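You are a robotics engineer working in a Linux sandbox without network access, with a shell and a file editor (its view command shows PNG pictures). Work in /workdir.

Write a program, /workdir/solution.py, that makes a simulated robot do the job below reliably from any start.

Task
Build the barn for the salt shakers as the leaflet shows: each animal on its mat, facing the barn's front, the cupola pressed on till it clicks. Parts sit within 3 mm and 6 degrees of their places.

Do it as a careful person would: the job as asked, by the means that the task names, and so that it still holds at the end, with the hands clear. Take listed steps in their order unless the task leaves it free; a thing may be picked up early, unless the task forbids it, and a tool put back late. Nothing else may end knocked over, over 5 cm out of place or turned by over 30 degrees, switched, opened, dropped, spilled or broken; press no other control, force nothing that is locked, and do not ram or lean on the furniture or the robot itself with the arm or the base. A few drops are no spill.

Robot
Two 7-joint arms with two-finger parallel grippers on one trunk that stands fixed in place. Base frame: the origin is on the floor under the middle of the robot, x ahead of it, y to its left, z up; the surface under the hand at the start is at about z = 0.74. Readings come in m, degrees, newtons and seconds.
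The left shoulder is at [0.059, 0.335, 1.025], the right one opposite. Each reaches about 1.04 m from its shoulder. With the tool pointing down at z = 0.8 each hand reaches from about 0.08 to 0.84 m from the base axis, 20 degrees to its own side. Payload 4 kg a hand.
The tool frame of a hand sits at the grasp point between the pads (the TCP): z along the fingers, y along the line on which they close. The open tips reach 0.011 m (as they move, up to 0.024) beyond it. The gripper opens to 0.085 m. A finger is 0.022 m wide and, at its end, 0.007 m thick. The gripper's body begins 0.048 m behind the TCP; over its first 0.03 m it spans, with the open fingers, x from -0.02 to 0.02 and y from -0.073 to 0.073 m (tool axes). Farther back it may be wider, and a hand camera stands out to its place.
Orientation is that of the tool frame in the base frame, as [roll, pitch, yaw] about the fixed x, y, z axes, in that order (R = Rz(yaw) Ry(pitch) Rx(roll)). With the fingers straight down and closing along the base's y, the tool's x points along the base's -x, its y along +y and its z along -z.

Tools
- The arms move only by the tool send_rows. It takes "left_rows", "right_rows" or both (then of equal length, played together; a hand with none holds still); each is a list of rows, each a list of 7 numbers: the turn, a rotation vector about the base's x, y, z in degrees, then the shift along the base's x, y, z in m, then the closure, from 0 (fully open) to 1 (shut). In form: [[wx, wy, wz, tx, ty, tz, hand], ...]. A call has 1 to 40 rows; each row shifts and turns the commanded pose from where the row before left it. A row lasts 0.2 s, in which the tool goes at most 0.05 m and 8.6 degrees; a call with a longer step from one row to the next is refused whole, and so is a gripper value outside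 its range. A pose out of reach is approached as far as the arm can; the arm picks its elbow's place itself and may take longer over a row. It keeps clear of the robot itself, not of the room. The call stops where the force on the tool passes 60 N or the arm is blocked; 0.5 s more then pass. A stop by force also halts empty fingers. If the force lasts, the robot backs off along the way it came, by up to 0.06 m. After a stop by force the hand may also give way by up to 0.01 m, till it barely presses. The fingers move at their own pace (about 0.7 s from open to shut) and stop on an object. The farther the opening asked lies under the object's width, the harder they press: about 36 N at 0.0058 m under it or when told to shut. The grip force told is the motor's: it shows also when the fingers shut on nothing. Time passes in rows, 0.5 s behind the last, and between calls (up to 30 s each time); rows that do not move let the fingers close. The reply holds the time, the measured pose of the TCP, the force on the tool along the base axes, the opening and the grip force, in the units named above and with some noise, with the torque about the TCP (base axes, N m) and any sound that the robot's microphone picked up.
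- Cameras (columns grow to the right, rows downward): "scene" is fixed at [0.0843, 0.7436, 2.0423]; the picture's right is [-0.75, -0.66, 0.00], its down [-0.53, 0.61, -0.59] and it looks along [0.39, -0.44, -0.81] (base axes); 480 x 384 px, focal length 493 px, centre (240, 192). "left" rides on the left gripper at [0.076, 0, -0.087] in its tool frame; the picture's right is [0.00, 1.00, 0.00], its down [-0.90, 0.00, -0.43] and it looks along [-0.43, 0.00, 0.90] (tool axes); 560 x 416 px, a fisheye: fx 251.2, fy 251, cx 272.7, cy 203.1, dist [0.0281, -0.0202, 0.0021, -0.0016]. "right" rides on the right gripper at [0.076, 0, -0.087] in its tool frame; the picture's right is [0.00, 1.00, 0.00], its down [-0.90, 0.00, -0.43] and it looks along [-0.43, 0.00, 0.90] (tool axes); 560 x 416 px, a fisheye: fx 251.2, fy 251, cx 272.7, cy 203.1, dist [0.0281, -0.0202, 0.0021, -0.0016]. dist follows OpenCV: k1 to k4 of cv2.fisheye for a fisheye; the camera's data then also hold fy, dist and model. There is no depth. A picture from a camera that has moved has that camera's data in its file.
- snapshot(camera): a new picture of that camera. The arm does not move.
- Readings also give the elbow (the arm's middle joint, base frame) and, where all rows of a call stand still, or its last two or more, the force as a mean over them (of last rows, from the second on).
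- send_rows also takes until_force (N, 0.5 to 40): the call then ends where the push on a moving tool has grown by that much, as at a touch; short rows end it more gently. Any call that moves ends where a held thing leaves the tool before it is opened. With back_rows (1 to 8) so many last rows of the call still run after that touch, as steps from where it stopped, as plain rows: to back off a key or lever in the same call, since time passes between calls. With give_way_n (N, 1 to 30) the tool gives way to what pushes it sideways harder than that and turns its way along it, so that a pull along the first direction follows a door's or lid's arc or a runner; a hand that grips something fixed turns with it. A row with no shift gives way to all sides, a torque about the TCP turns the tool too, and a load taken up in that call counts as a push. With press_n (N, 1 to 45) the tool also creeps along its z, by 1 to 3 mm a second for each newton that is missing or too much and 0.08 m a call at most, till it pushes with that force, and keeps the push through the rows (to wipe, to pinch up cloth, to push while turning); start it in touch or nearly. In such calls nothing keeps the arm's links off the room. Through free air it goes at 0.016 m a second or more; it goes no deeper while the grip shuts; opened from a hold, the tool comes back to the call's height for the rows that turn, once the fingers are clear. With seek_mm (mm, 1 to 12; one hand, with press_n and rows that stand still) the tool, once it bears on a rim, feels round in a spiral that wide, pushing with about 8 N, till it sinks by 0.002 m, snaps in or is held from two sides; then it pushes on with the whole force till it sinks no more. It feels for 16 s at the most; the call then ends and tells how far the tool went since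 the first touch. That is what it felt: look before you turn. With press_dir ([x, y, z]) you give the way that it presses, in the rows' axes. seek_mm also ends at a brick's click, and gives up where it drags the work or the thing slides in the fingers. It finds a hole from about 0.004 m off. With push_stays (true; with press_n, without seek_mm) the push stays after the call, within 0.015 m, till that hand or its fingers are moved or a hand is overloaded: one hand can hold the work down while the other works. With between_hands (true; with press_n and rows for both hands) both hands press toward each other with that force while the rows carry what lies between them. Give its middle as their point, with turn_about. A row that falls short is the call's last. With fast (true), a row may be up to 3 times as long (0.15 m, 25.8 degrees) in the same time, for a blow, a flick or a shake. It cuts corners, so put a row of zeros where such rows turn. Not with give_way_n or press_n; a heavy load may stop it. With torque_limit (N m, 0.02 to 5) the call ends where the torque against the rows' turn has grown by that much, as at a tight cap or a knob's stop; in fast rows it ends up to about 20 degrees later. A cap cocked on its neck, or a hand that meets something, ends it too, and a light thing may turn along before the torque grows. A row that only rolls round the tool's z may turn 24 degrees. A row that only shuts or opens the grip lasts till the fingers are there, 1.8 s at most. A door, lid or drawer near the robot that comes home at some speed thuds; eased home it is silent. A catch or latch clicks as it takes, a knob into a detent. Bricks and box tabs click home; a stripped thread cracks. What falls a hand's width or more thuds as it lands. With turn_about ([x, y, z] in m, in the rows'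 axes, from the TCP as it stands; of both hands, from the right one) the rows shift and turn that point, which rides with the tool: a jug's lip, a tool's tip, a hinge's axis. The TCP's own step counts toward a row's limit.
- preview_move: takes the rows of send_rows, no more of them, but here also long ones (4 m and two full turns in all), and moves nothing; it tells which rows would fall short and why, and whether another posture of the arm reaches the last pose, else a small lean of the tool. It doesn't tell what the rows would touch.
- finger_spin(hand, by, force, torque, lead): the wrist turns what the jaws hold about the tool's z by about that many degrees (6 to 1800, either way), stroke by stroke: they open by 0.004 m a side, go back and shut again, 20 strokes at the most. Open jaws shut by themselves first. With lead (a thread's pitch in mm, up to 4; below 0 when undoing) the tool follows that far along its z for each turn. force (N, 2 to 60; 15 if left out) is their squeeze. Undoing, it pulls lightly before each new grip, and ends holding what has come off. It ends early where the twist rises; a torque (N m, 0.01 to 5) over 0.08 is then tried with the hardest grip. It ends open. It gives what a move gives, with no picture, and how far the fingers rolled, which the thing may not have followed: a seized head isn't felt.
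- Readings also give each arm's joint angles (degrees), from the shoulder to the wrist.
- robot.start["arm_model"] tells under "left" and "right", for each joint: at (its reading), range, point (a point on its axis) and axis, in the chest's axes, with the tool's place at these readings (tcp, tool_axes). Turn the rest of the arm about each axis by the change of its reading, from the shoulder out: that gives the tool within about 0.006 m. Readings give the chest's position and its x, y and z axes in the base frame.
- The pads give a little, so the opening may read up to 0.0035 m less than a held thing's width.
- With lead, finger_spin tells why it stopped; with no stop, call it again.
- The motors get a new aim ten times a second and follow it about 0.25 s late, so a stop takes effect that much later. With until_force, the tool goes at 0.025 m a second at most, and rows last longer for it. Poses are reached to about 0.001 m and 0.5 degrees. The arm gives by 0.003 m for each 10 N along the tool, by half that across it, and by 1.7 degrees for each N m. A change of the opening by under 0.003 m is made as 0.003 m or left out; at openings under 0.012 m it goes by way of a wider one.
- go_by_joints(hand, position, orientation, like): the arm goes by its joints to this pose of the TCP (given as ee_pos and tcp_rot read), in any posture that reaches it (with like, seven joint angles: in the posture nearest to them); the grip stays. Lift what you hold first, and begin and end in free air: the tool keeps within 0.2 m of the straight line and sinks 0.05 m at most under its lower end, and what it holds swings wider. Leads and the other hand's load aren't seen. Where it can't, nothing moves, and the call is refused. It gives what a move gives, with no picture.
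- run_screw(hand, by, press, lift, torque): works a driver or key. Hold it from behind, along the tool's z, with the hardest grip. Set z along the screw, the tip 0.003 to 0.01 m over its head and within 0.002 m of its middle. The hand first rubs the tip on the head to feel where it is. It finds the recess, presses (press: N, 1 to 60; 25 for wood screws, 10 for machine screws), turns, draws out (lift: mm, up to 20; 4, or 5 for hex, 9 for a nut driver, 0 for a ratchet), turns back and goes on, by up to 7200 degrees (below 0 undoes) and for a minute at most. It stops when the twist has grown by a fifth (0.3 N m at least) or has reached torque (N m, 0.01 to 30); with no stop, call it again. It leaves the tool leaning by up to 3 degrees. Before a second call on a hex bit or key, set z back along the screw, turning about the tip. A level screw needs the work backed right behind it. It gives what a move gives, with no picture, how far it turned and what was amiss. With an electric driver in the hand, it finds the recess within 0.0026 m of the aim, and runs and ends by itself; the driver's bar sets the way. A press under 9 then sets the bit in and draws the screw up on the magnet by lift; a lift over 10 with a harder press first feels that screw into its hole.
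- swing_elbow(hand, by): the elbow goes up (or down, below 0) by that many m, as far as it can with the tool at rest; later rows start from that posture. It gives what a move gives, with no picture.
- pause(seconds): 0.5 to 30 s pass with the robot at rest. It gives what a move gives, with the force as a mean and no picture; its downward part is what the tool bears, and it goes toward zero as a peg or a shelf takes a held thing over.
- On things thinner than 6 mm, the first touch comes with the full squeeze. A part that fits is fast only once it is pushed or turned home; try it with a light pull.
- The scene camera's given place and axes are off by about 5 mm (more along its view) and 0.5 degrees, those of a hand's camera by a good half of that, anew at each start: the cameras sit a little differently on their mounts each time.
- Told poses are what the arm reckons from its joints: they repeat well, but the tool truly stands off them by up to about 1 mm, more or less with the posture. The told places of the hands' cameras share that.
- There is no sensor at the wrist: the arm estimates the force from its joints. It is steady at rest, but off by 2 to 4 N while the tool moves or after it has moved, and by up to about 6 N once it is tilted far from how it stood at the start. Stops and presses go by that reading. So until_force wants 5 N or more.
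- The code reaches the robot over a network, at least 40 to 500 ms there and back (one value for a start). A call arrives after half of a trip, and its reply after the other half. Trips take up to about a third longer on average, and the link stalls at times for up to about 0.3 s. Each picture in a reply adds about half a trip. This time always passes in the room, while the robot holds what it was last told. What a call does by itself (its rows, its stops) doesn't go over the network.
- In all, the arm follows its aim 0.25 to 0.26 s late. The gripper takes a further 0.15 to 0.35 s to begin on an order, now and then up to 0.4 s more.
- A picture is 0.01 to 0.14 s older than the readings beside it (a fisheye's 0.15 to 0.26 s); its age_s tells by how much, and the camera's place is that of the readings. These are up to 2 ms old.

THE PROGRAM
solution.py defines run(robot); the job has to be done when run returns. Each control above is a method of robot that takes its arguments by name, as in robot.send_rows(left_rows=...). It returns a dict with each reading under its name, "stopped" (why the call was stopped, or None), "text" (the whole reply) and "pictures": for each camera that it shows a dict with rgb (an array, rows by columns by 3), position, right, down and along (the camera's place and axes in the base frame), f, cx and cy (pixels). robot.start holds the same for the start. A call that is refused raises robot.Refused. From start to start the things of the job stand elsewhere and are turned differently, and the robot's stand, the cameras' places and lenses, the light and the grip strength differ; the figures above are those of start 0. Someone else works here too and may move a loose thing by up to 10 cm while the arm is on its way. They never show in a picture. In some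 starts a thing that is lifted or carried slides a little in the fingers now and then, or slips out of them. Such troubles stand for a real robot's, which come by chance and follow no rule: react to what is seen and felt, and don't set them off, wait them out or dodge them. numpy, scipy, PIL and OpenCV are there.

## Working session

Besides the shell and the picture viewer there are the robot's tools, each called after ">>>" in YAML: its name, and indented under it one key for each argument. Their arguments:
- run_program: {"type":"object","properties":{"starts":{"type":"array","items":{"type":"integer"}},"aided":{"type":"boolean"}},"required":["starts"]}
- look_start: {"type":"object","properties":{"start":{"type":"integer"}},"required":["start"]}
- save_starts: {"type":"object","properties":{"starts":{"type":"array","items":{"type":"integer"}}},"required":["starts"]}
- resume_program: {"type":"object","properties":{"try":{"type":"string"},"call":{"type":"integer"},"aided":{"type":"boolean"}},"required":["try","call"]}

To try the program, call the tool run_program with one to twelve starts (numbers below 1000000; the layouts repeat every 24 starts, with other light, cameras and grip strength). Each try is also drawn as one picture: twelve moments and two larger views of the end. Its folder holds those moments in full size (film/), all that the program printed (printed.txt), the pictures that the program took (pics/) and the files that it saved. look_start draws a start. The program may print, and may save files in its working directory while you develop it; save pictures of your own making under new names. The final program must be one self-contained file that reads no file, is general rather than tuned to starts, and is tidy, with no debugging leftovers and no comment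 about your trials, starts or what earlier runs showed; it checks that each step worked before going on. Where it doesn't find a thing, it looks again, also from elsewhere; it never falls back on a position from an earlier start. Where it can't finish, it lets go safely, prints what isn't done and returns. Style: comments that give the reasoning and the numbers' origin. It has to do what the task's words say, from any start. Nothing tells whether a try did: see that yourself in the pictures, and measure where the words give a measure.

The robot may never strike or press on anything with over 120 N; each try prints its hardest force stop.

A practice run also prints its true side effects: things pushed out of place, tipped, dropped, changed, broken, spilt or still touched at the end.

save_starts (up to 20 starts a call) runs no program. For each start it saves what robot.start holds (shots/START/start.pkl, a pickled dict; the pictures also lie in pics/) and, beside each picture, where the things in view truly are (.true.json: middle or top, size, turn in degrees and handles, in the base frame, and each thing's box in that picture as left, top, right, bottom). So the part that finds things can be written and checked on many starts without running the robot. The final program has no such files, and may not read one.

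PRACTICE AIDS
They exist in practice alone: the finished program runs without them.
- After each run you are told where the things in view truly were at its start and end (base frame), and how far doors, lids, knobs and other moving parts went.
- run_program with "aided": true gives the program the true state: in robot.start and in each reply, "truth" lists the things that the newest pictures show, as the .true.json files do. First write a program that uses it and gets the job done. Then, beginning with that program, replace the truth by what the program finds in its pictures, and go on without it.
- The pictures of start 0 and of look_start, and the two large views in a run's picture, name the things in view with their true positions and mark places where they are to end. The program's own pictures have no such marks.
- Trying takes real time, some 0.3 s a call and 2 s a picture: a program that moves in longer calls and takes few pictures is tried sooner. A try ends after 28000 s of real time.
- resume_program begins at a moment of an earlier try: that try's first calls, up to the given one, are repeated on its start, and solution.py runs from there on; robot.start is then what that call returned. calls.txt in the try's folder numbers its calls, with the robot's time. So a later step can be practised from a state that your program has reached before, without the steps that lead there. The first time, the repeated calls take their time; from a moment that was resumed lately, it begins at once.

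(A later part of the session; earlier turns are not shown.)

```bash
cd /workdir && cat src/c_vision.py src/d_search.py
```

```text
# ----------------------------------------------------------------------------
# Vision: draw the shapes where they are thought to be, and move them until the
# drawing's edges lie on the picture's. Edges are taken relative to the colours
# around them, so that neither exposure nor colour cast changes them.
# ----------------------------------------------------------------------------

FISHEYE_REACH = 1.10    # rad off the axis at which the fisheye's round frame begins


class Picture:
    """A hand camera's picture, with the true pose of the camera and what rode on the hand."""

    def __init__(self, data, camera, riders, blur=0.8):
        self.rgb = np.float32(data["rgb"])
        self.lens = {key: data[key] for key in ("f", "fy", "cx", "cy", "dist")}
        self.camera, self.riders, self.blur = camera, riders, blur

    def pixels(self, rays):
        """Where rays (in the camera's axes) meet the picture, and whether they do."""
        lens = self.lens
        off = np.hypot(rays[..., 0], rays[..., 1]) + 1e-9
        theta = np.arctan2(off, rays[..., 2])
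        bent = theta * np.polyval([*lens["dist"][::-1], 1], theta * theta) / off
        u, v = lens["f"] * bent * rays[..., 0] + lens["cx"] - 0.5, lens["fy"] * bent * rays[..., 1] + lens["cy"] - 0.5
        height, width = self.rgb.shape[:2]
        inside = (theta < FISHEYE_REACH) & (u > 1) & (v > 1) & (u < width - 2) & (v < height - 2)
        return np.float32(u), np.float32(v), inside

    def shows(self, points):
        return self.pixels(apply(inv(self.camera), points))[2]

    def move(self, by):
        """Take the picture to have been made from a slightly different pose."""
        self.camera, self.riders = by @ self.camera, [(shape, by @ T) for shape, T in self.riders]


class View:
    """A pinhole camera with square pixels of `pitch` rad; pixel (0, 0) looks along (left, top, 1)."""

    def __init__(self, eye, pitch, left, top, width, height):
        self.eye, self.pitch, self.left, self.top = eye, pitch, left, top
        self.width, self.height = width, height
        self.x = np.float32(left + pitch * np.arange(width))[None, :]
        self.y = np.float32(top + pitch * np.arange(height))[:, None]

    def finer(self, times):
        inset = self.pitch * (1 - 1 / times) / 2
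        return View(self.eye, self.pitch / times, self.left - inset, self.top - inset,
                    self.width * times, self.height * times)

    def rays(self):
        return np.dstack(np.broadcast_arrays(self.x, self.y, np.float32(1)))

    def window(self, points):
        """Rows and columns that cover points given in the view's axes, or None."""
        depth = points[:, 2]
        if depth.max() <= 1:
            return None
        if depth.min() <= 1:
            return slice(0, self.height), slice(0, self.width)
        at = (points[:, :2] / depth[:, None] - (self.left, self.top)) / self.pitch
        (c0, r0), (c1, r1) = np.maximum(at.min(0), 0), np.minimum(at.max(0) + 1, (self.width, self.height))
        return (slice(int(r0), int(r1)), slice(int(c0), int(c1))) if int(c0) < int(c1) and int(r0) < int(r1) else None

    def take(self, picture):
        """The picture as this view would have taken it, and where it has any."""
        u, v, inside = picture.pixels(self.rays() @ np.float32(self.eye[:3, :3].T @ picture.camera[:3, :3]))
        shrink = self.pitch * picture.lens["f"]
        rgb = cv2.GaussianBlur(picture.rgb, (0, 0), 0.35 * shrink) if shrink > 1.5 else picture.rgb
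        return cv2.remap(rgb, u, v, cv2.INTER_CUBIC, borderMode=cv2.BORDER_REPLICATE), inside


def aimed(origin, target):
    """A camera pose that looks at the target, with the world's up at the picture's top."""
    along = unit(target - origin)
    right = unit(np.cross(along + (1e-4, 0, 0), (0, 0, 1)))
    right = unit(right - along * (right @ along))
    return frame(origin, np.c_[right, np.cross(along, right), along])


def draw(view, things):
    """Colour, inverse depth and index (-1 for bare table) of the (shape, pose) things."""
    size = view.height, view.width
    colour, light = np.empty((*size, 3), np.float32), np.ones(size, np.float32)
    colour[:] = TABLE_GREY
    near, owner = np.zeros(size, np.float32), np.full(size, -1, np.int16)
    for index, (shape, T) in enumerate(things):
        eye = inv(T) @ view.eye
        seen = inv(eye)
        if view.window(apply(seen, shape.corners)) is None:
            continue
        for solid in shape.solids:
            window = view.window(apply(seen, solid.corners))
            if window is None:
                continue
            x, y = view.x[:, window[1]], view.y[window[0]]
            if solid.paint:
                rows, columns = np.nonzero(owner[window] == index)
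                points = np.c_[x[0, columns], y[rows, 0], np.ones(len(rows))] / near[window][rows, columns, None]
                inside = solid.outside(apply(eye, points)) < 0
                colour[window][rows[inside], columns[inside]] = solid.colour
                continue
            hit = solid.cast(eye, x, y)
            if hit is not None:
                ahead = hit[0] > near[window]
                near[window][ahead], owner[window][ahead], colour[window][ahead] = hit[0][ahead], index, solid.colour
                # The room is lit from above: in the pictures an upright face has 0.68 of a top's brightness.
                light[window][ahead] = 0.68 + 0.32 * (hit[1](ahead) @ T[2, :3]) if shape.shaded else 1
    return colour * light[..., None], near, owner


# Brightness and two colour differences. Colour counts more, since shadows leave it alone.
OPPONENTS = np.float32([[1 / 3, 1 / 3, 1 / 3], [1.2, -1.2, 0], [0.5, 0.5, -1]])


def slopes(image):
    return [cv2.Sobel(image, cv2.CV_32F, *order, scale=1 / 8) for order in ((1, 0), (0, 1))]


def edges(rgb, blur):
    """Six gradients a pixel, scaled so that any clear edge has about the same strength."""
    level = cv2.blur(cv2.blur(rgb, (21, 21)), (21, 21)) + 25       # the 25 keeps grain out of the blacks
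    g = np.dstack([(s / level) @ OPPONENTS.T for s in slopes(cv2.GaussianBlur(rgb, (0, 0), blur))])
    return g / np.sqrt(cv2.GaussianBlur((g * g).sum(2), (0, 0), 2.5) + 0.025 ** 2)[..., None]


def grown(mask, by):
    return cv2.dilate(np.uint8(mask), cv2.getStructuringElement(cv2.MORPH_ELLIPSE, (2 * by + 1,) * 2)) > 0


def framing(picture, things, coarseness):
    """A view that holds what a picture shows of some things, or None. Coarseness 1 keeps the picture's detail."""
    points = np.concatenate([apply(T, shape.skin(12)) for shape, T in things])
    points = points[picture.shows(points)]
    if len(points) < 4:
        return None
    origin = picture.camera[:3, 3]
    towards = points - origin
    eye = aimed(origin, origin + (towards / np.linalg.norm(towards, axis=1, keepdims=True)).mean(0))
    local = apply(inv(eye), points)
    flat = np.clip(local[:, :2] / np.maximum(local[:, 2:], 1), -1.6, 1.6)
    pitch = coarseness / picture.lens["f"]
    margin = 8 * pitch + 0.02
    low, span = flat.min(0) - margin, np.ptp(flat, axis=0) + 2 * margin
    pitch = max(pitch, coarseness * math.sqrt(span.prod() / 150000))
    return View(eye, pitch, *low, *(int(s / pitch) for s in span))


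class Match:
    """The drawn edges of some things in one picture, as 3D points that can be moved over it."""

    CELL = 7    # px; within a cell the drawn and the seen edges are taken to differ by one factor

    def __init__(self, picture, things, others, coarseness):
        self.count = 0
        view = self.view = framing(picture, things, coarseness)
        if view is None:
            return
        times = int(np.clip(math.sqrt(120000 / (view.width * view.height)), 1, 3))
        colour, near, owner = draw(view.finer(times), things + others + picture.riders)
        size = view.width, view.height
        own = (owner >= 0) & (owner < len(things))
        own_near = cv2.resize(cv2.dilate(near * own, np.ones((times, times), np.uint8)), size, interpolation=cv2.INTER_NEAREST_EXACT)
        other_near = cv2.resize(near * ~own, size, interpolation=cv2.INTER_NEAREST_EXACT)
        rgb, inside = view.take(picture)
        # An edge moves with the surface in front. Where that is another thing's, it tells nothing of ours.
        spread = cv2.dilate(own_near, cv2.getStructuringElement(cv2.MORPH_ELLIPSE, (7, 7)))
        usable = (spread > 0) & ~grown((other_near > 1.04 * spread) & (spread > 0) | ~inside, 3)
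        self.rgb, self.drawn = rgb, cv2.resize(colour, size, interpolation=cv2.INTER_AREA)
        self.seen = edges(rgb, 0.8)
        drawn = edges(self.drawn, math.hypot(0.8, picture.blur / (view.pitch * picture.lens["f"])))
        strength = cv2.GaussianBlur((drawn * drawn).sum(2), (0, 0), 1)
        rows, columns = np.nonzero(usable & (strength > 0.15))
        self.count = len(rows)
        if self.count == 0:
            return
        self.edges = drawn[rows, columns]
        self.slopes = np.stack([s[rows, columns] for s in slopes(drawn)], -1)
        self.points = apply(view.eye, view.rays()[rows, columns] / spread[rows, columns, None])
        self.cells = np.unique(rows // self.CELL * 10000 + columns // self.CELL, return_inverse=True)[1]

    def compare(self, move):
        """The seen edges under the points after a move, and the points in the view's axes."""
        view = self.view
        local = apply(inv(view.eye) @ move, self.points)
        at = np.float32((local[:, :2] / local[:, 2:] - (view.left, view.top)) / view.pitch)
        at = np.pad(at, ((0, -len(at) % 64), (0, 0))).reshape(-1, 64, 2)
        seen = [cv2.remap(self.seen[..., k:k + 3], at, None, cv2.INTER_CUBIC) for k in (0, 3)]
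        return np.dstack(seen).reshape(-1, 6)[:self.count], local

    def step(self, move, pivot):
        """Gauss-Newton's matrix and right side for a further shift and turn in the axes of `pivot`."""
        seen, local = self.compare(move)
        cells = self.cells
        both, drawn2, seen2 = (np.bincount(cells, (a * b).sum(1)) for a, b in
                               ((seen, self.edges), (self.edges, self.edges), (seen, seen)))
        gain = np.clip(both / drawn2, 0, 1.5)
        misfit = (seen2 - gain * both) / np.bincount(cells)
        weight = (1 / (0.1 + np.maximum(misfit, 0)))[cells]
        gain = gain[cells]
        pivot = inv(self.view.eye) @ pivot
        axes = pivot[:3, :3].T
        motion = np.concatenate([np.broadcast_to(axes, (self.count, 3, 3)),
                                 np.cross(axes, (local - pivot[:3, 3])[:, None]) * (math.pi / 180)], 1)
        flow = (motion[..., :2] - motion[..., 2:] * (local[:, :2] / local[:, 2:])[:, None]) \
            / (local[:, 2, None, None] * self.view.pitch)
        J = (self.slopes @ flow.transpose(0, 2, 1) * (gain * np.sqrt(weight))[:, None, None]).reshape(-1, 6)
        residual = ((seen - gain[:, None] * self.edges) * np.sqrt(weight)[:, None]).ravel()
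        return J.T @ J, -J.T @ residual, (flow * flow).sum(2).mean(0) ** 0.5

    def sums(self, move):
        seen = self.compare(move)[0]
        return np.array([(seen * self.edges).sum(), (self.edges ** 2).sum(), (seen ** 2).sum()])


class Fit:
    """What a fit found: the pose, how well its edges agree (-1 to 1), how many pixels
    took part, and the standard deviations (mm and degrees) that remain."""

    def __init__(self, T, score=0.0, count=0, doubt=np.full(6, np.inf)):
        self.pose, self.score, self.count, self.doubt = T, score, count, doubt


ON_TABLE = (30, 30, 0, 0, 0, 30)
SHARED_PIXELS = 60      # neighbouring pixels err together: this many count as one measurement


def fit(parts, guess, pictures, others=(), freedom=ON_TABLE, axes=np.eye(3), levels=(3, 1.7, 1)):
    """Refine the pose of a rigid group of (shape, pose in the group) from coarse to fine. `freedom` holds
    the standard deviations of the guess: shifts along and turns about `axes`, 0 for what is known."""
    free = np.flatnonzero(freedom)
    prior = 1 / np.array(freedom, float)[free] ** 2
    T, gone = guess, np.zeros(6)
    for coarseness in levels:
        things = [(shape, T @ place) for shape, place in parts]
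        matches = [m for m in (Match(p, things, list(others), coarseness) for p in pictures) if m.count > 20]
        if not matches:
            return Fit(T)
        drawn_at = inv(T)
        for _ in range(12):
            steps = [m.step(T @ drawn_at, frame(T[:3, 3], axes)) for m in matches]
            H = sum(s[0] for s in steps)[np.ix_(free, free)] / SHARED_PIXELS + np.diag(prior)
            delta = np.zeros(6)
            delta[free] = np.linalg.solve(H, sum(s[1] for s in steps)[free] / SHARED_PIXELS - prior * gone[free])
            pixels = max(norm(s[2] * delta) for s in steps)
            delta *= min(1, 1.5 / (pixels + 1e-9))
            gone += delta
            T = frame(T[:3, 3] + axes @ delta[:3], spin(axes @ delta[3:]) @ T[:3, :3])
            if pixels < 0.03:
                break
    both, drawn2, seen2 = sum(m.sums(T @ drawn_at) for m in matches)
    doubt = np.zeros(6)
    doubt[free] = np.sqrt(np.diag(np.linalg.inv(H)))
    return Fit(T, both / math.sqrt(drawn2 * seen2 + 1e-9), sum(m.count for m in matches), doubt)


# ----------------------------------------------------------------------------
# Search: slide drawings of a thing over a picture that has been bent into a
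# view straight down. Such a view changes slowly with the thing's distance from
# the point under the camera and not at all with its bearing, so one set of
# drawings serves a whole ring of tiles.
# ----------------------------------------------------------------------------

TILE = 80       # px; a drawing takes the middle half, which leaves half a tile to slide over


def overhead(origin, drop, grain, ahead, size):
    """A view straight down with pixels of `grain` mm at `drop` below, centred `ahead` along x."""
    half = grain * (size - 1) / 2
    return View(frame(origin, np.diag([1, -1, -1])), grain / drop, (ahead - half) / drop, -half / drop, size, size)


def spectrum(edge_image, weight):
    return fft.rfft2(np.dstack([edge_image, weight]).transpose(2, 0, 1))


def unexplained(picture, view, known):
    """The picture's edges in a view, less those that the known things account for."""
    rgb, inside = view.take(picture)
    colour, _, owner = draw(view, known + picture.riders)
    seen, drawn = edges(rgb, 1.0), edges(colour, 1.2)
    both, drawn2 = (cv2.GaussianBlur((e * drawn).sum(2), (0, 0), 1.5) for e in (seen, drawn))
    seen -= np.clip(both / (drawn2 + 0.02), 0, 1.5)[..., None] * drawn
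    return seen * ~grown(~inside | (owner >= len(known)), 2)[..., None]


class Pattern:
    """The looks of a group of (shape, pose) parts in one way of resting on the table."""

    def __init__(self, parts, rest):
        corners = np.concatenate([apply(rest @ place, shape.corners) for shape, place in parts])
        self.middle = (corners.min(0) + corners.max(0)) / 2
        self.radius = norm(np.ptp(corners, axis=0)) / 2
        self.parts, self.centred = parts, shifted(rest, -self.middle)
        self.grain = max(2.2, self.radius / 20)
        self.turns = 24 if self.radius < 60 else 40
        # Tiles lie half a tile apart, or closer for a thing so tall that its looks change quickly.
        self.stride = TILE // 2 if np.ptp(corners[:, 2]) < 200 else 6
        self.drawn = {}

    def drawings(self, drop, ahead):
        """Spectra of the group's edges and outline, turned step by step, `ahead` of a camera."""
        if (drop, ahead) in self.drawn:
            return self.drawn[drop, ahead]
        view = overhead((0, 0, drop), drop, self.grain, ahead, TILE).finer(2)
        spectra = []
        for yaw in np.arange(self.turns) * 360 / self.turns:
            T = pose(ahead, yaw=yaw) @ self.centred
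            colour, _, owner = draw(view, [(shape, T @ place) for shape, place in self.parts])
            e = edges(cv2.resize(colour, (TILE, TILE), interpolation=cv2.INTER_AREA), 1.1)
            spectra.append(spectrum(e / norm(e), np.float32(grown(owner[::2, ::2] >= 0, 2))).conj())
        return self.drawn.setdefault((drop, ahead), np.complex64(spectra))

    def sightings(self, picture, known, centre, reach):
        """(score, pose) of the best match in each tile of a picture within reach of a centre."""
        origin = picture.camera[:3, 3]
        drop, span = origin[2] - self.middle[2], self.grain * self.stride
        if drop < 60:
            return []
        # Look out to where the table is seen at 35 degrees.
        rings = int(min(1.4 * drop, norm(centre[:2] - origin[:2]) + reach) / span + 1.5)
        size = 2 * rings * self.stride + TILE
        seen = unexplained(picture, overhead(origin, drop, self.grain, 0, size), known)
        shifts = np.arange(-self.stride // 2, self.stride // 2 + 1)
        found = []
        for ring in range(rings):
            bearings = math.ceil(2 * math.pi * (ring + 0.3)) if ring else 1
            for bearing in np.arange(bearings) * 360 / bearings:
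                tile = pose(*origin[:2], self.middle[2], bearing) @ pose(ring * span)
                if norm(tile[:2, 3] - centre[:2]) > reach + 0.7 * span or not picture.shows(tile[:3, 3]):
                    continue
                turn = tile[:2, :2].T          # the picture's rows run against y
                start = (size - 1) / 2 + turn @ (np.array([ring * self.stride, 0]) - (TILE - 1) / 2)
                across, down = (cv2.warpAffine(seen[..., k:k + 3], np.c_[turn, start], (TILE, TILE),
                                               flags=cv2.INTER_LINEAR | cv2.WARP_INVERSE_MAP) for k in (0, 3))
                e = np.dstack([a * across + b * down for a, b in np.float32(turn.T)])
                product = spectrum(e, (e * e).sum(2)) * self.drawings(1.2 ** round(math.log(drop, 1.2)), ring * span)
                both, energy = (fft.irfft2(p)[:, shifts][:, :, shifts] for p in (product[:, :6].sum(1), product[:, 6]))
                score = both / np.sqrt(np.abs(energy) + 20)
                step, row, column = np.unravel_index(score.argmax(), score.shape)
                T = tile @ pose(self.grain * shifts[column], -self.grain * shifts[row], yaw=step * 360 / self.turns)
                if norm(T[:2, 3] - centre[:2]) < reach:
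                    found.append((float(score.max()), T @ self.centred))
        return found


def candidates(parts, rests, pictures, known, centre, reach):
    """Likely poses, best first: a sighting counts more where another picture agrees with it."""
    found = []
    for rest in rests:
        pattern = Pattern(parts, rest)
        found += [(score, index, T) for index, picture in enumerate(pictures)
                  for score, T in pattern.sightings(picture, known, centre, reach)]
    found = sorted(found, key=lambda f: -f[0])[:60]
    close = max(12, pattern.radius / 6)

    def backing(index, T):
        return max((s for s, i, U in found if i != index and norm(U[:3, 3] - T[:3, 3]) < close), default=0)
    kept = []
    for _, _, T in sorted(found, key=lambda f: -f[0] - 0.5 * backing(*f[1:])):
        if not any(np.all(np.less(apart(T, U), (close, 25))) for U in kept):
            kept.append(T)
    return kept


def presence(things, pictures, others):
    """How well (-1 to 1) the things account for what the others leave unexplained where they stand."""
    sums = np.zeros(3)
    for picture in pictures:
        view = framing(picture, things, 1.5)
        if view is None:
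            continue
        rgb, inside = view.take(picture)
        (without, _, hider), (colour, _, owner) = (draw(view, picture.riders + others + more) for more in ([], things))
        seen, without, drawn = edges(rgb, 0.8), edges(without, 1.1), edges(colour, 1.1)
        change = ((drawn - without) ** 2).sum(2) > 0.05
        change &= ~grown(~inside | (owner >= 0) & (owner < len(picture.riders)), 2)
        seen, drawn = (seen - 0.8 * without)[change], (drawn - without)[change]
        sums += (seen * drawn).sum(), (seen * seen).sum(), (drawn * drawn).sum()
    # The 25 is the strength of a few mm of edge: a scrap that happens to fit proves nothing.
    return sums[0] / math.sqrt((sums[1] + 25) * (sums[2] + 25))
```

```bash
cd /workdir && cat src/e_arm.py src/f_grasps.py
```

```text
# ----------------------------------------------------------------------------
# The arms: what they reach, how they get round things, and the calls that move them.
# ----------------------------------------------------------------------------


class Setback(Exception):
    """Something went wrong that a new look and another try may put right."""


DOWN = pose(pitch=180)      # a tool that points down, with its camera on the robot's side
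REACH = 731                 # shoulder to wrist; 735 would be the stretched arm
CRUISE_GAP = 20             # kept on the way: errors of a far look (3) and of a fast row (5), with room to spare
NEAR_GAP = 3                # kept in slow, straight moves among things that were seen from close by


def coordinates(T, near):
    """Position, lean (a level rotation vector) and yaw of a tool, with the yaw within half a turn of `near`."""
    axis = np.cross((0, 0, -1), T[:3, 2])
    lean = axis / (norm(axis) + 1e-12) * angle((0, 0, -1), T[:3, 2])
    yaw = heading(spin(-lean) @ T[:3, :3] @ DOWN[:3, :3])
    return np.array([*T[:3, 3], *lean[:2], near + wrap(yaw - near)])


def tool_at(c):
    return frame(c[:3], spin((c[3], c[4], 0))) @ pose(yaw=c[5]) @ DOWN


class Arm:
    """An arm's geometry, reckoned with the elbow up. The robot swings it outward, which only gives more room."""

    def __init__(self, side):
        self.sign = 1 if side == "left" else -1
        self.shoulder = np.array([59, 335 * self.sign, 1025])
        self.home = pose(370, 490 * self.sign, 1110, 150 * self.sign) @ DOWN     # over the top of anything on the table

    def wrist(self, T):
        """The wrist's centre, from the shoulder."""
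        return T[:3, 3] - WRIST_BACK * T[:3, 2] - self.shoulder

    def joints(self, T):
        x, y, z = self.wrist(T)
        span = min(max(math.hypot(x, y, z), 200), UPPER_ARM + FOREARM - 1e-6)
        bearing, rise = math.degrees(math.atan2(y, x)), math.degrees(math.atan2(z, math.hypot(x, y)))
        j2 = 90 - rise - math.degrees(math.acos((UPPER_ARM ** 2 + span ** 2 - FOREARM ** 2) / (2 * UPPER_ARM * span)))
        j4 = math.degrees(math.acos((span ** 2 - UPPER_ARM ** 2 - FOREARM ** 2) / (2 * UPPER_ARM * FOREARM)))
        R = pose(yaw=bearing, pitch=j2 + j4)[:3, :3].T @ T[:3, :3]
        j5, j6, j7 = (math.degrees(math.atan2(*p)) for p in
                      ((R[1, 2], R[0, 2]), (math.hypot(R[0, 2], R[1, 2]), R[2, 2]), (-R[2, 1], R[2, 0])))
        return [-self.sign * bearing, j2, 0, j4, self.sign * j5, j6, self.sign * j7]

    def ease(self, T):
        """1 for a pose well within all limits, 0 at the edge of one, below 0 beyond it. The joints' ranges are
        cut by what the elbow's outward swing takes; the wrist stays off the trunk and over the table."""
        wrist = self.wrist(T)
        span, (x, y, _) = norm(wrist), wrist + self.shoulder
        if span > REACH:
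            return -1
        j5, j6, j7 = self.joints(T)[4:]
        return min(1, (REACH - span) / 50, (span - 280) / 50, (x - 220) / 50, (630 - abs(y)) / 40, (y * self.sign + 260) / 80,
                   (125 - abs(j5)) / 30, (j6 - 10) / 15, (113 - j6) / 10, (j7 + 150) / 25, (172 - j7) / 25)

    def links(self, T):
        j1, j2, _, j4 = self.joints(T)[:4]
        upper = pose(*self.shoulder, -self.sign * j1, j2)
        return list(zip(LINKS, (upper, upper @ pose(z=UPPER_ARM, pitch=j4))))

    def coordinates(self, T, j7=None):
        """A tool's coordinates, with the yaw counted in whole turns as the last joint has to make them."""
        j1, *_, usual = self.joints(T)
        return coordinates(T, self.sign * (180 - j1 - (usual if j7 is None else j7)))

    def leg(self, a, b, step):
        """Poses between two sets of coordinates, drawn in toward the shoulder where they are out of reach."""
        count = math.ceil(max(norm((b - a)[:3]) / step, (norm((b - a)[3:5]) + abs(b[5] - a[5])) / 8))
        poses = [tool_at(a + (b - a) * (i + 1) / count) for i in range(count)]
        return [shifted(T, self.wrist(T) * min(REACH / norm(self.wrist(T)) - 1, 0)) for T in poses]

    def route(self, start, goal, body, room, j7=None):
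        """The lowest clear way, as three lists of poses: straight up, across, straight down. None if there is none."""
        a, b = self.coordinates(start, j7), self.coordinates(goal)
        rising, sinking = (min(NEAR_GAP, room.gap(body(T), NEAR_GAP + 1) - 1) for T in (start, goal))

        def clear(poses, gap):
            return all(room.clears(body(T), gap) and self.joints(T)[5] < 115 and norm(self.wrist(T)) > 255 for T in poses)
        for level in np.arange(min(a[2], b[2]), max(a[2], b[2]) + 250, 25):
            top, over = (np.r_[c[:2], max(c[2], level), c[3:]] for c in (a, b))
            up, across, down = self.leg(a, top, 15), self.leg(top, over, 36), self.leg(over, b, 15)
            if clear((up[-1:] or [start]) + across[::-1], CRUISE_GAP) and clear(up, rising) and clear(down, sinking):
                return up, across, down
        return None


class Link:
    """The line to the robot, with its latest readings."""

    def __init__(self, robot):
        self.robot, self.reading = robot, robot.start
        self.clicks = 0

    def call(self, control, **arguments):
        try:
            self.reading = getattr(self.robot, control)(**arguments)
        except self.robot.Refused as refusal:
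            raise Setback(f"the robot refused {control}: {refusal}") from None
        self.clicks += any(line.startswith("heard") and ("snap" in line or "click" in line)
                           for line in self.reading["text"].splitlines())
        return self.reading


class Hand:
    """One hand: its commanded pose and opening, its camera, and the thing that it holds."""

    def __init__(self, link, side):
        self.link, self.side, self.arm = link, side, Arm(side)
        self.aim, self.opening = self.pose, OPEN
        self.mount = MOUNT
        self.load = self.held = None        # the name of what it holds, and that thing's pose in the tool frame

    def read(self, key):
        return self.link.reading[f"{self.side}_{key}"]

    @property
    def pose(self):
        return pose(*np.multiply(self.read("ee_pos"), 1000), *self.read("tcp_rot")[::-1])

    @property
    def width(self):
        return min(1000 * self.read("width"), OPEN)

    def body(self, T, width=None, load=None):
        """All that moves with the tool, at a pose of it: as it is now, or with another opening and (shape, pose) load."""
        if width is None:
            width, load = self.width, self.load and (SHAPES[self.load], self.held)
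        things = [(gripper(round(width)), T), (WRIST, T), *self.arm.links(T)]
        return [(load[0], T @ load[1]), *things] if load else things

    def send(self, path, **options):
        """Go through poses, one a row, and tell why the move was stopped, or None."""
        closure = min(max(1 - self.opening / OPEN, 0), 1)
        rows = [[*turn_between(A, B), *(B[:3, 3] - A[:3, 3]) / 1000, closure] for A, B in zip([self.aim, *path], path)]
        for first in range(0, len(rows), 40):
            reply = self.link.call("send_rows", **{f"{self.side}_rows": np.array(rows[first:first + 40]).tolist()}, **options)
            if reply["stopped"]:
                self.aim = self.pose
                return reply["stopped"]
            self.aim = path[:first + 40][-1]
        return None

    def follow(self, path):
        """Go through free air and come to rest; three still rows let the lag run out."""
        goal = path[-1]
        for _ in range(3):
            stopped = self.send([*path, goal, goal, goal])
            if stopped:
                raise Setback(f"the {self.side} hand was stopped: {stopped}")
            off, turned = apart(self.pose, goal)
            if off < 1.6 and turned < 0.8:
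                return
            self.aim = self.pose
            if off > 12 or turned > 6:
                break
            path = between(self.aim, goal, 10, 4)
        raise Setback(f"the {self.side} hand stays {off:.0f} mm and {turned:.0f} degrees off its aim")

    def move(self, goal, step=20):
        self.follow(between(self.aim, goal, step, step / 5))

    def feel(self, path, force=7):
        """Go slowly along a straight path until the tool meets something; tell whether it did.
        The force reading wanders by 2 to 4 N in a move, so less than 7 would stop it for nothing."""
        start, way = self.aim, path[-1][:3, 3] - self.aim[:3, 3]
        if not self.send([*path, path[-1]], until_force=force):
            return False
        # After a touch the commanded pose lies on the path, as far along as the tool got.
        self.aim = shifted(start, way * ((self.pose - start)[:3, 3] @ way) / (way @ way))
        return True

    def press(self, force, **options):
        """Push straight down for three seconds."""
        self.send([self.aim] * 15, press_n=force, press_dir=[0, 0, -1], **options)
        self.aim = self.pose

    def open_to(self, opening):
        """An opening of 0 grips: the fingers stop on what is between them."""
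        self.opening = opening
        self.send([self.aim])

    def snapshot(self):
        """The camera's data, and the tool's pose that goes with them."""
        data = self.link.robot.snapshot(camera=self.side)["pictures"][self.side]
        u, _, v = np.linalg.svd(np.c_[data["right"], data["down"], data["along"]])
        return data, frame(1000 * np.array(data["position"]), u @ v) @ inv(MOUNT)

    def picture(self, shot=None):
        data, tool = shot or self.snapshot()
        return Picture(data, tool @ self.mount, [(gripper(round(self.width)), tool)])

    def calibrate(self, shots):
        """Find how the camera sits from the open fingers, which stay put in pictures while all else blurs away."""
        data = {**shots[0][0], "rgb": np.mean([data["rgb"] for data, _ in shots], axis=0)}
        found = fit([(gripper(OPEN), np.eye(4))], DOWN, [Picture(data, DOWN @ MOUNT, [])],
                    freedom=(3, 3, 3, 1, 1, 1), levels=(8, 4, 2, 1))
        self.mount = inv(found.pose) @ DOWN @ MOUNT


# ----------------------------------------------------------------------------
# Grasps, in each thing's own frame, and the choice among them.
# ----------------------------------------------------------------------------

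# A felt grasp takes a thing by so little that its depth is found by touch.
Grasp = collections.namedtuple("Grasp", "tool width cost felt")
Access = collections.namedtuple("Access", "opening margin retreat")
Plan = collections.namedtuple("Plan", "hand grasp goal cost")

CLEAR = 16          # lifted by this, a part's tabs (10) are well out of their slots
FEEL_FROM = 8       # a felt grasp is approached to this height, and from there straight down
LEAST_GAP = 1.5     # three times what a close look errs by


def bites(centre, width, past, turns=(0,), sides=(0,), cost=0):
    """Grasps whose fingertips go `past` a centre, closing along y turned by `turns` and tipped by `sides`."""
    return [Grasp(pose(*centre, turn, roll=side) @ pose(pitch=-lean) @ pose(yaw=flip) @ DOWN @ pose(z=past - tip_reach(width)),
                  width, cost + abs(side) / 40 + abs(lean) / 300, False)
            for turn, side, lean, flip in itertools.product(turns, sides, range(-90, 91, 15), (0, 180))]


def pinches(top, width, depth, leans, cost=0):
    """Felt grasps that close along x, with the pads' lowest edge at a depth under the level frame `top`
    and the middle of what they touch right under it. The pads' ends are flat to 7.9 either side;
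    as they lean, that middle moves out to their low corner."""
    grasps = []
    for lean, flip in itertools.product(leans, (90, -90)):
        tips = top @ pose(z=-depth, roll=lean) @ pose(y=7.9 * np.sign(lean))
        tips = shifted(tips, -top[:3, 1] * (inv(top) @ tips)[1, 3] * max(1 - abs(lean) / (4.5 * depth), 0))
        grasps.append(Grasp(tips @ pose(yaw=flip) @ DOWN @ pose(z=-tip_reach(width)), width, cost + abs(lean) / 60, True))
    return grasps


def plate_bites(offsets, z, thickness, past):
    return [grasp for x in offsets for grasp in bites((x, 0, z), thickness, past, cost=abs(x) / 100)]


VANE_LYING = pose(z=TABLE_Z + 6.2, roll=100)        # on its collar and the edge of its arrow
GRASPS = {
    # The base has nothing to hold but the 74.2 between two slots; the fingers go 6.4 into them.
    BASE: [grasp for x in (0, -STALL, STALL) for grasp in
           pinches(pose(x), 74.2, 6.3, range(-36, 37, 6), cost=1.5 * abs(x) / STALL)],
    BACK_WALL: plate_bites((0, -30, 30, -60, 60, -90, 90), 76, 8, 8),
    END_WALL: plate_bites((0, -18, 18), 80, 8, 8),
    DIVIDER: plate_bites((0, -14, 14), 41, 8, 6),
    GATE: plate_bites((0, -19, 19, -23, 23), 22, 6, 5) + [g for y in (-4, -7) for g in bites((0, y, 17), 67.6, 6, turns=(90,))],
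    GABLE: plate_bites((0,), 90, 6, 8),
    RAIL: plate_bites((0, -12, 12, -16, 16, -68, 68), 15, 6, 6),
    LOFT: bites((0, 0, 16), 10, 8, turns=(90,)) + bites((0, 0, 16), 40, 8, cost=0.7),
    ROOF: bites((0, 0, 133), 32, 7, turns=(0, 90)) + bites((0, 0, 135), 32, 5, turns=(0, 90), cost=0.3),
    # The knuckles stand 32 proud of the pads and the walls only 37 from a mat's middle: outer animals go by the head.
    COW: bites((0, 5, 30.2), 29.5, 5, turns=(90,)) + bites((0, -17.9, 46.4), 23.7, 5, sides=(18,)),
    PIG: bites((0, 2, 22.8), 30, 7, turns=(90,)),
    RABBIT: bites((0, -5.7, 66), 19.6, 7, turns=(90,)) + bites((0, -7.5, 59), 5.8, 8, sides=(-15,), cost=0.5),
    HEN: bites((0, -12.8, 54.6), 15.8, 7, turns=(90,)),
    OWL: bites((0, 2.5, 27.4), 40.4, 5, turns=(90,)) + bites((0, 0, 50), 34.7, 3, turns=(90, 60, 120), cost=0.5),
    CUPOLA: bites((0, 0, 23), 32, 10, turns=range(0, 180, 30)),
    # Lying, the vane is taken by the two ends of its arrow, 2.6 over the table; standing, by its tail's faces.
    VANE: pinches(pose(z=ARROW_Z, roll=-100), 52.2, 2.4, (0, 12, 24, 36)) + bites((-19, 0, ARROW_Z), 3, 6),
}


def access(name, T, grasp, room):
    """How the fingers best get to and from a grasp on a thing at T, or None: their opening, the
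    least gap on the way, and how far back along the tool the hand is free to open fully."""
    tool, itself = T @ grasp.tool, Room([] if grasp.felt else [(SHAPES[name], T)])
    if grasp.felt:
        tool = raised(tool, FEEL_FROM)

    def hand(width, back):
        return [(shape, tool @ pose(z=-back)) for shape in (gripper(round(width)), WRIST)]
    # Shut to within 2 of the thing on either side, the fingers must not have met another part of it yet.
    if not (itself.clears(hand(grasp.width + 4, 0), 1) and room.clears(hand(grasp.width, 0), 1)):
        return None
    margin, opening = LEAST_GAP, None
    # Under 13 the gripper would open by way of a wider opening. The base's slots leave 1 of play a side.
    for width in (76.3,) if name == "base" else np.clip(grasp.width + np.array([7, 10, 14, 20]), 13, OPEN):
        way = [part for back in (0, 8, 18, 30, 45) for part in hand(width, back)]
        least = itself.gap(way, room.gap(way, 8))
        if least > margin:
            margin, opening = least, width
    retreat = next((back for back in (70, 90, 120) if opening and room.clears(hand(OPEN, back), 15)), None)
    return Access(opening, margin, retreat) if retreat else None


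def effort(arm, tool):
    """What speaks against working with the tool there: little ease, or much lean."""
    ease = min(arm.ease(tool), arm.ease(raised(tool, 30)), arm.ease(tool @ pose(z=-70)) + 0.1)
    return 1 - ease + (angle(tool[:3, 2], (0, 0, -1)) / 50) ** 2 if ease >= 0 else math.inf


def hover(name, goal, room):
    """Where a thing waits over its goal: a little to one side if it would else brush past a neighbour."""
    def clearance(T):
        return room.gap([(SHAPES[name], T)], 5.5)
    return max((raised(goal, CLEAR) @ pose(x, y) for x, y in ((0, 0), (0, -7), (7, 0), (-7, 0), (0, 7))), key=clearance)


def choose(hands, name, start, goals, room):
    """The best way to carry a thing from its start to one of the goals, or None."""
    grasps, options = GRASPS[SHAPES[name]], []
    for (index, grasp), hand in itertools.product(enumerate(grasps), hands):
        taking = grasp.cost + effort(hand.arm, start @ grasp.tool)
        if taking < math.inf:
            options += [(taking + effort(hand.arm, goal @ grasp.tool), index, number, hand) for number, goal in enumerate(goals)]

    @functools.lru_cache(maxsize=None)
    def tightness(index, number):
        way = access(name, start if number is None else goals[number], grasps[index], room)
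        return (max(7 - way.margin, 0) / 4) ** 2 if way else math.inf
    best, plan = math.inf, None
    for cost, index, number, hand in sorted(options, key=lambda option: option[0]):
        if cost >= best:
            break
        if cost + tightness(index, None) >= best or cost + tightness(index, None) + tightness(index, number) >= best:
            continue
        grasp, goal = grasps[index], goals[number]
        body = functools.partial(hand.body, width=grasp.width, load=(SHAPES[name], inv(grasp.tool)))
        if hand.arm.route(raised(start, CLEAR) @ grasp.tool, hover(name, goal, room) @ grasp.tool, body, room):
            best = cost + tightness(index, None) + tightness(index, number)
            plan = Plan(hand, grasp, number, best)
    return plan
```

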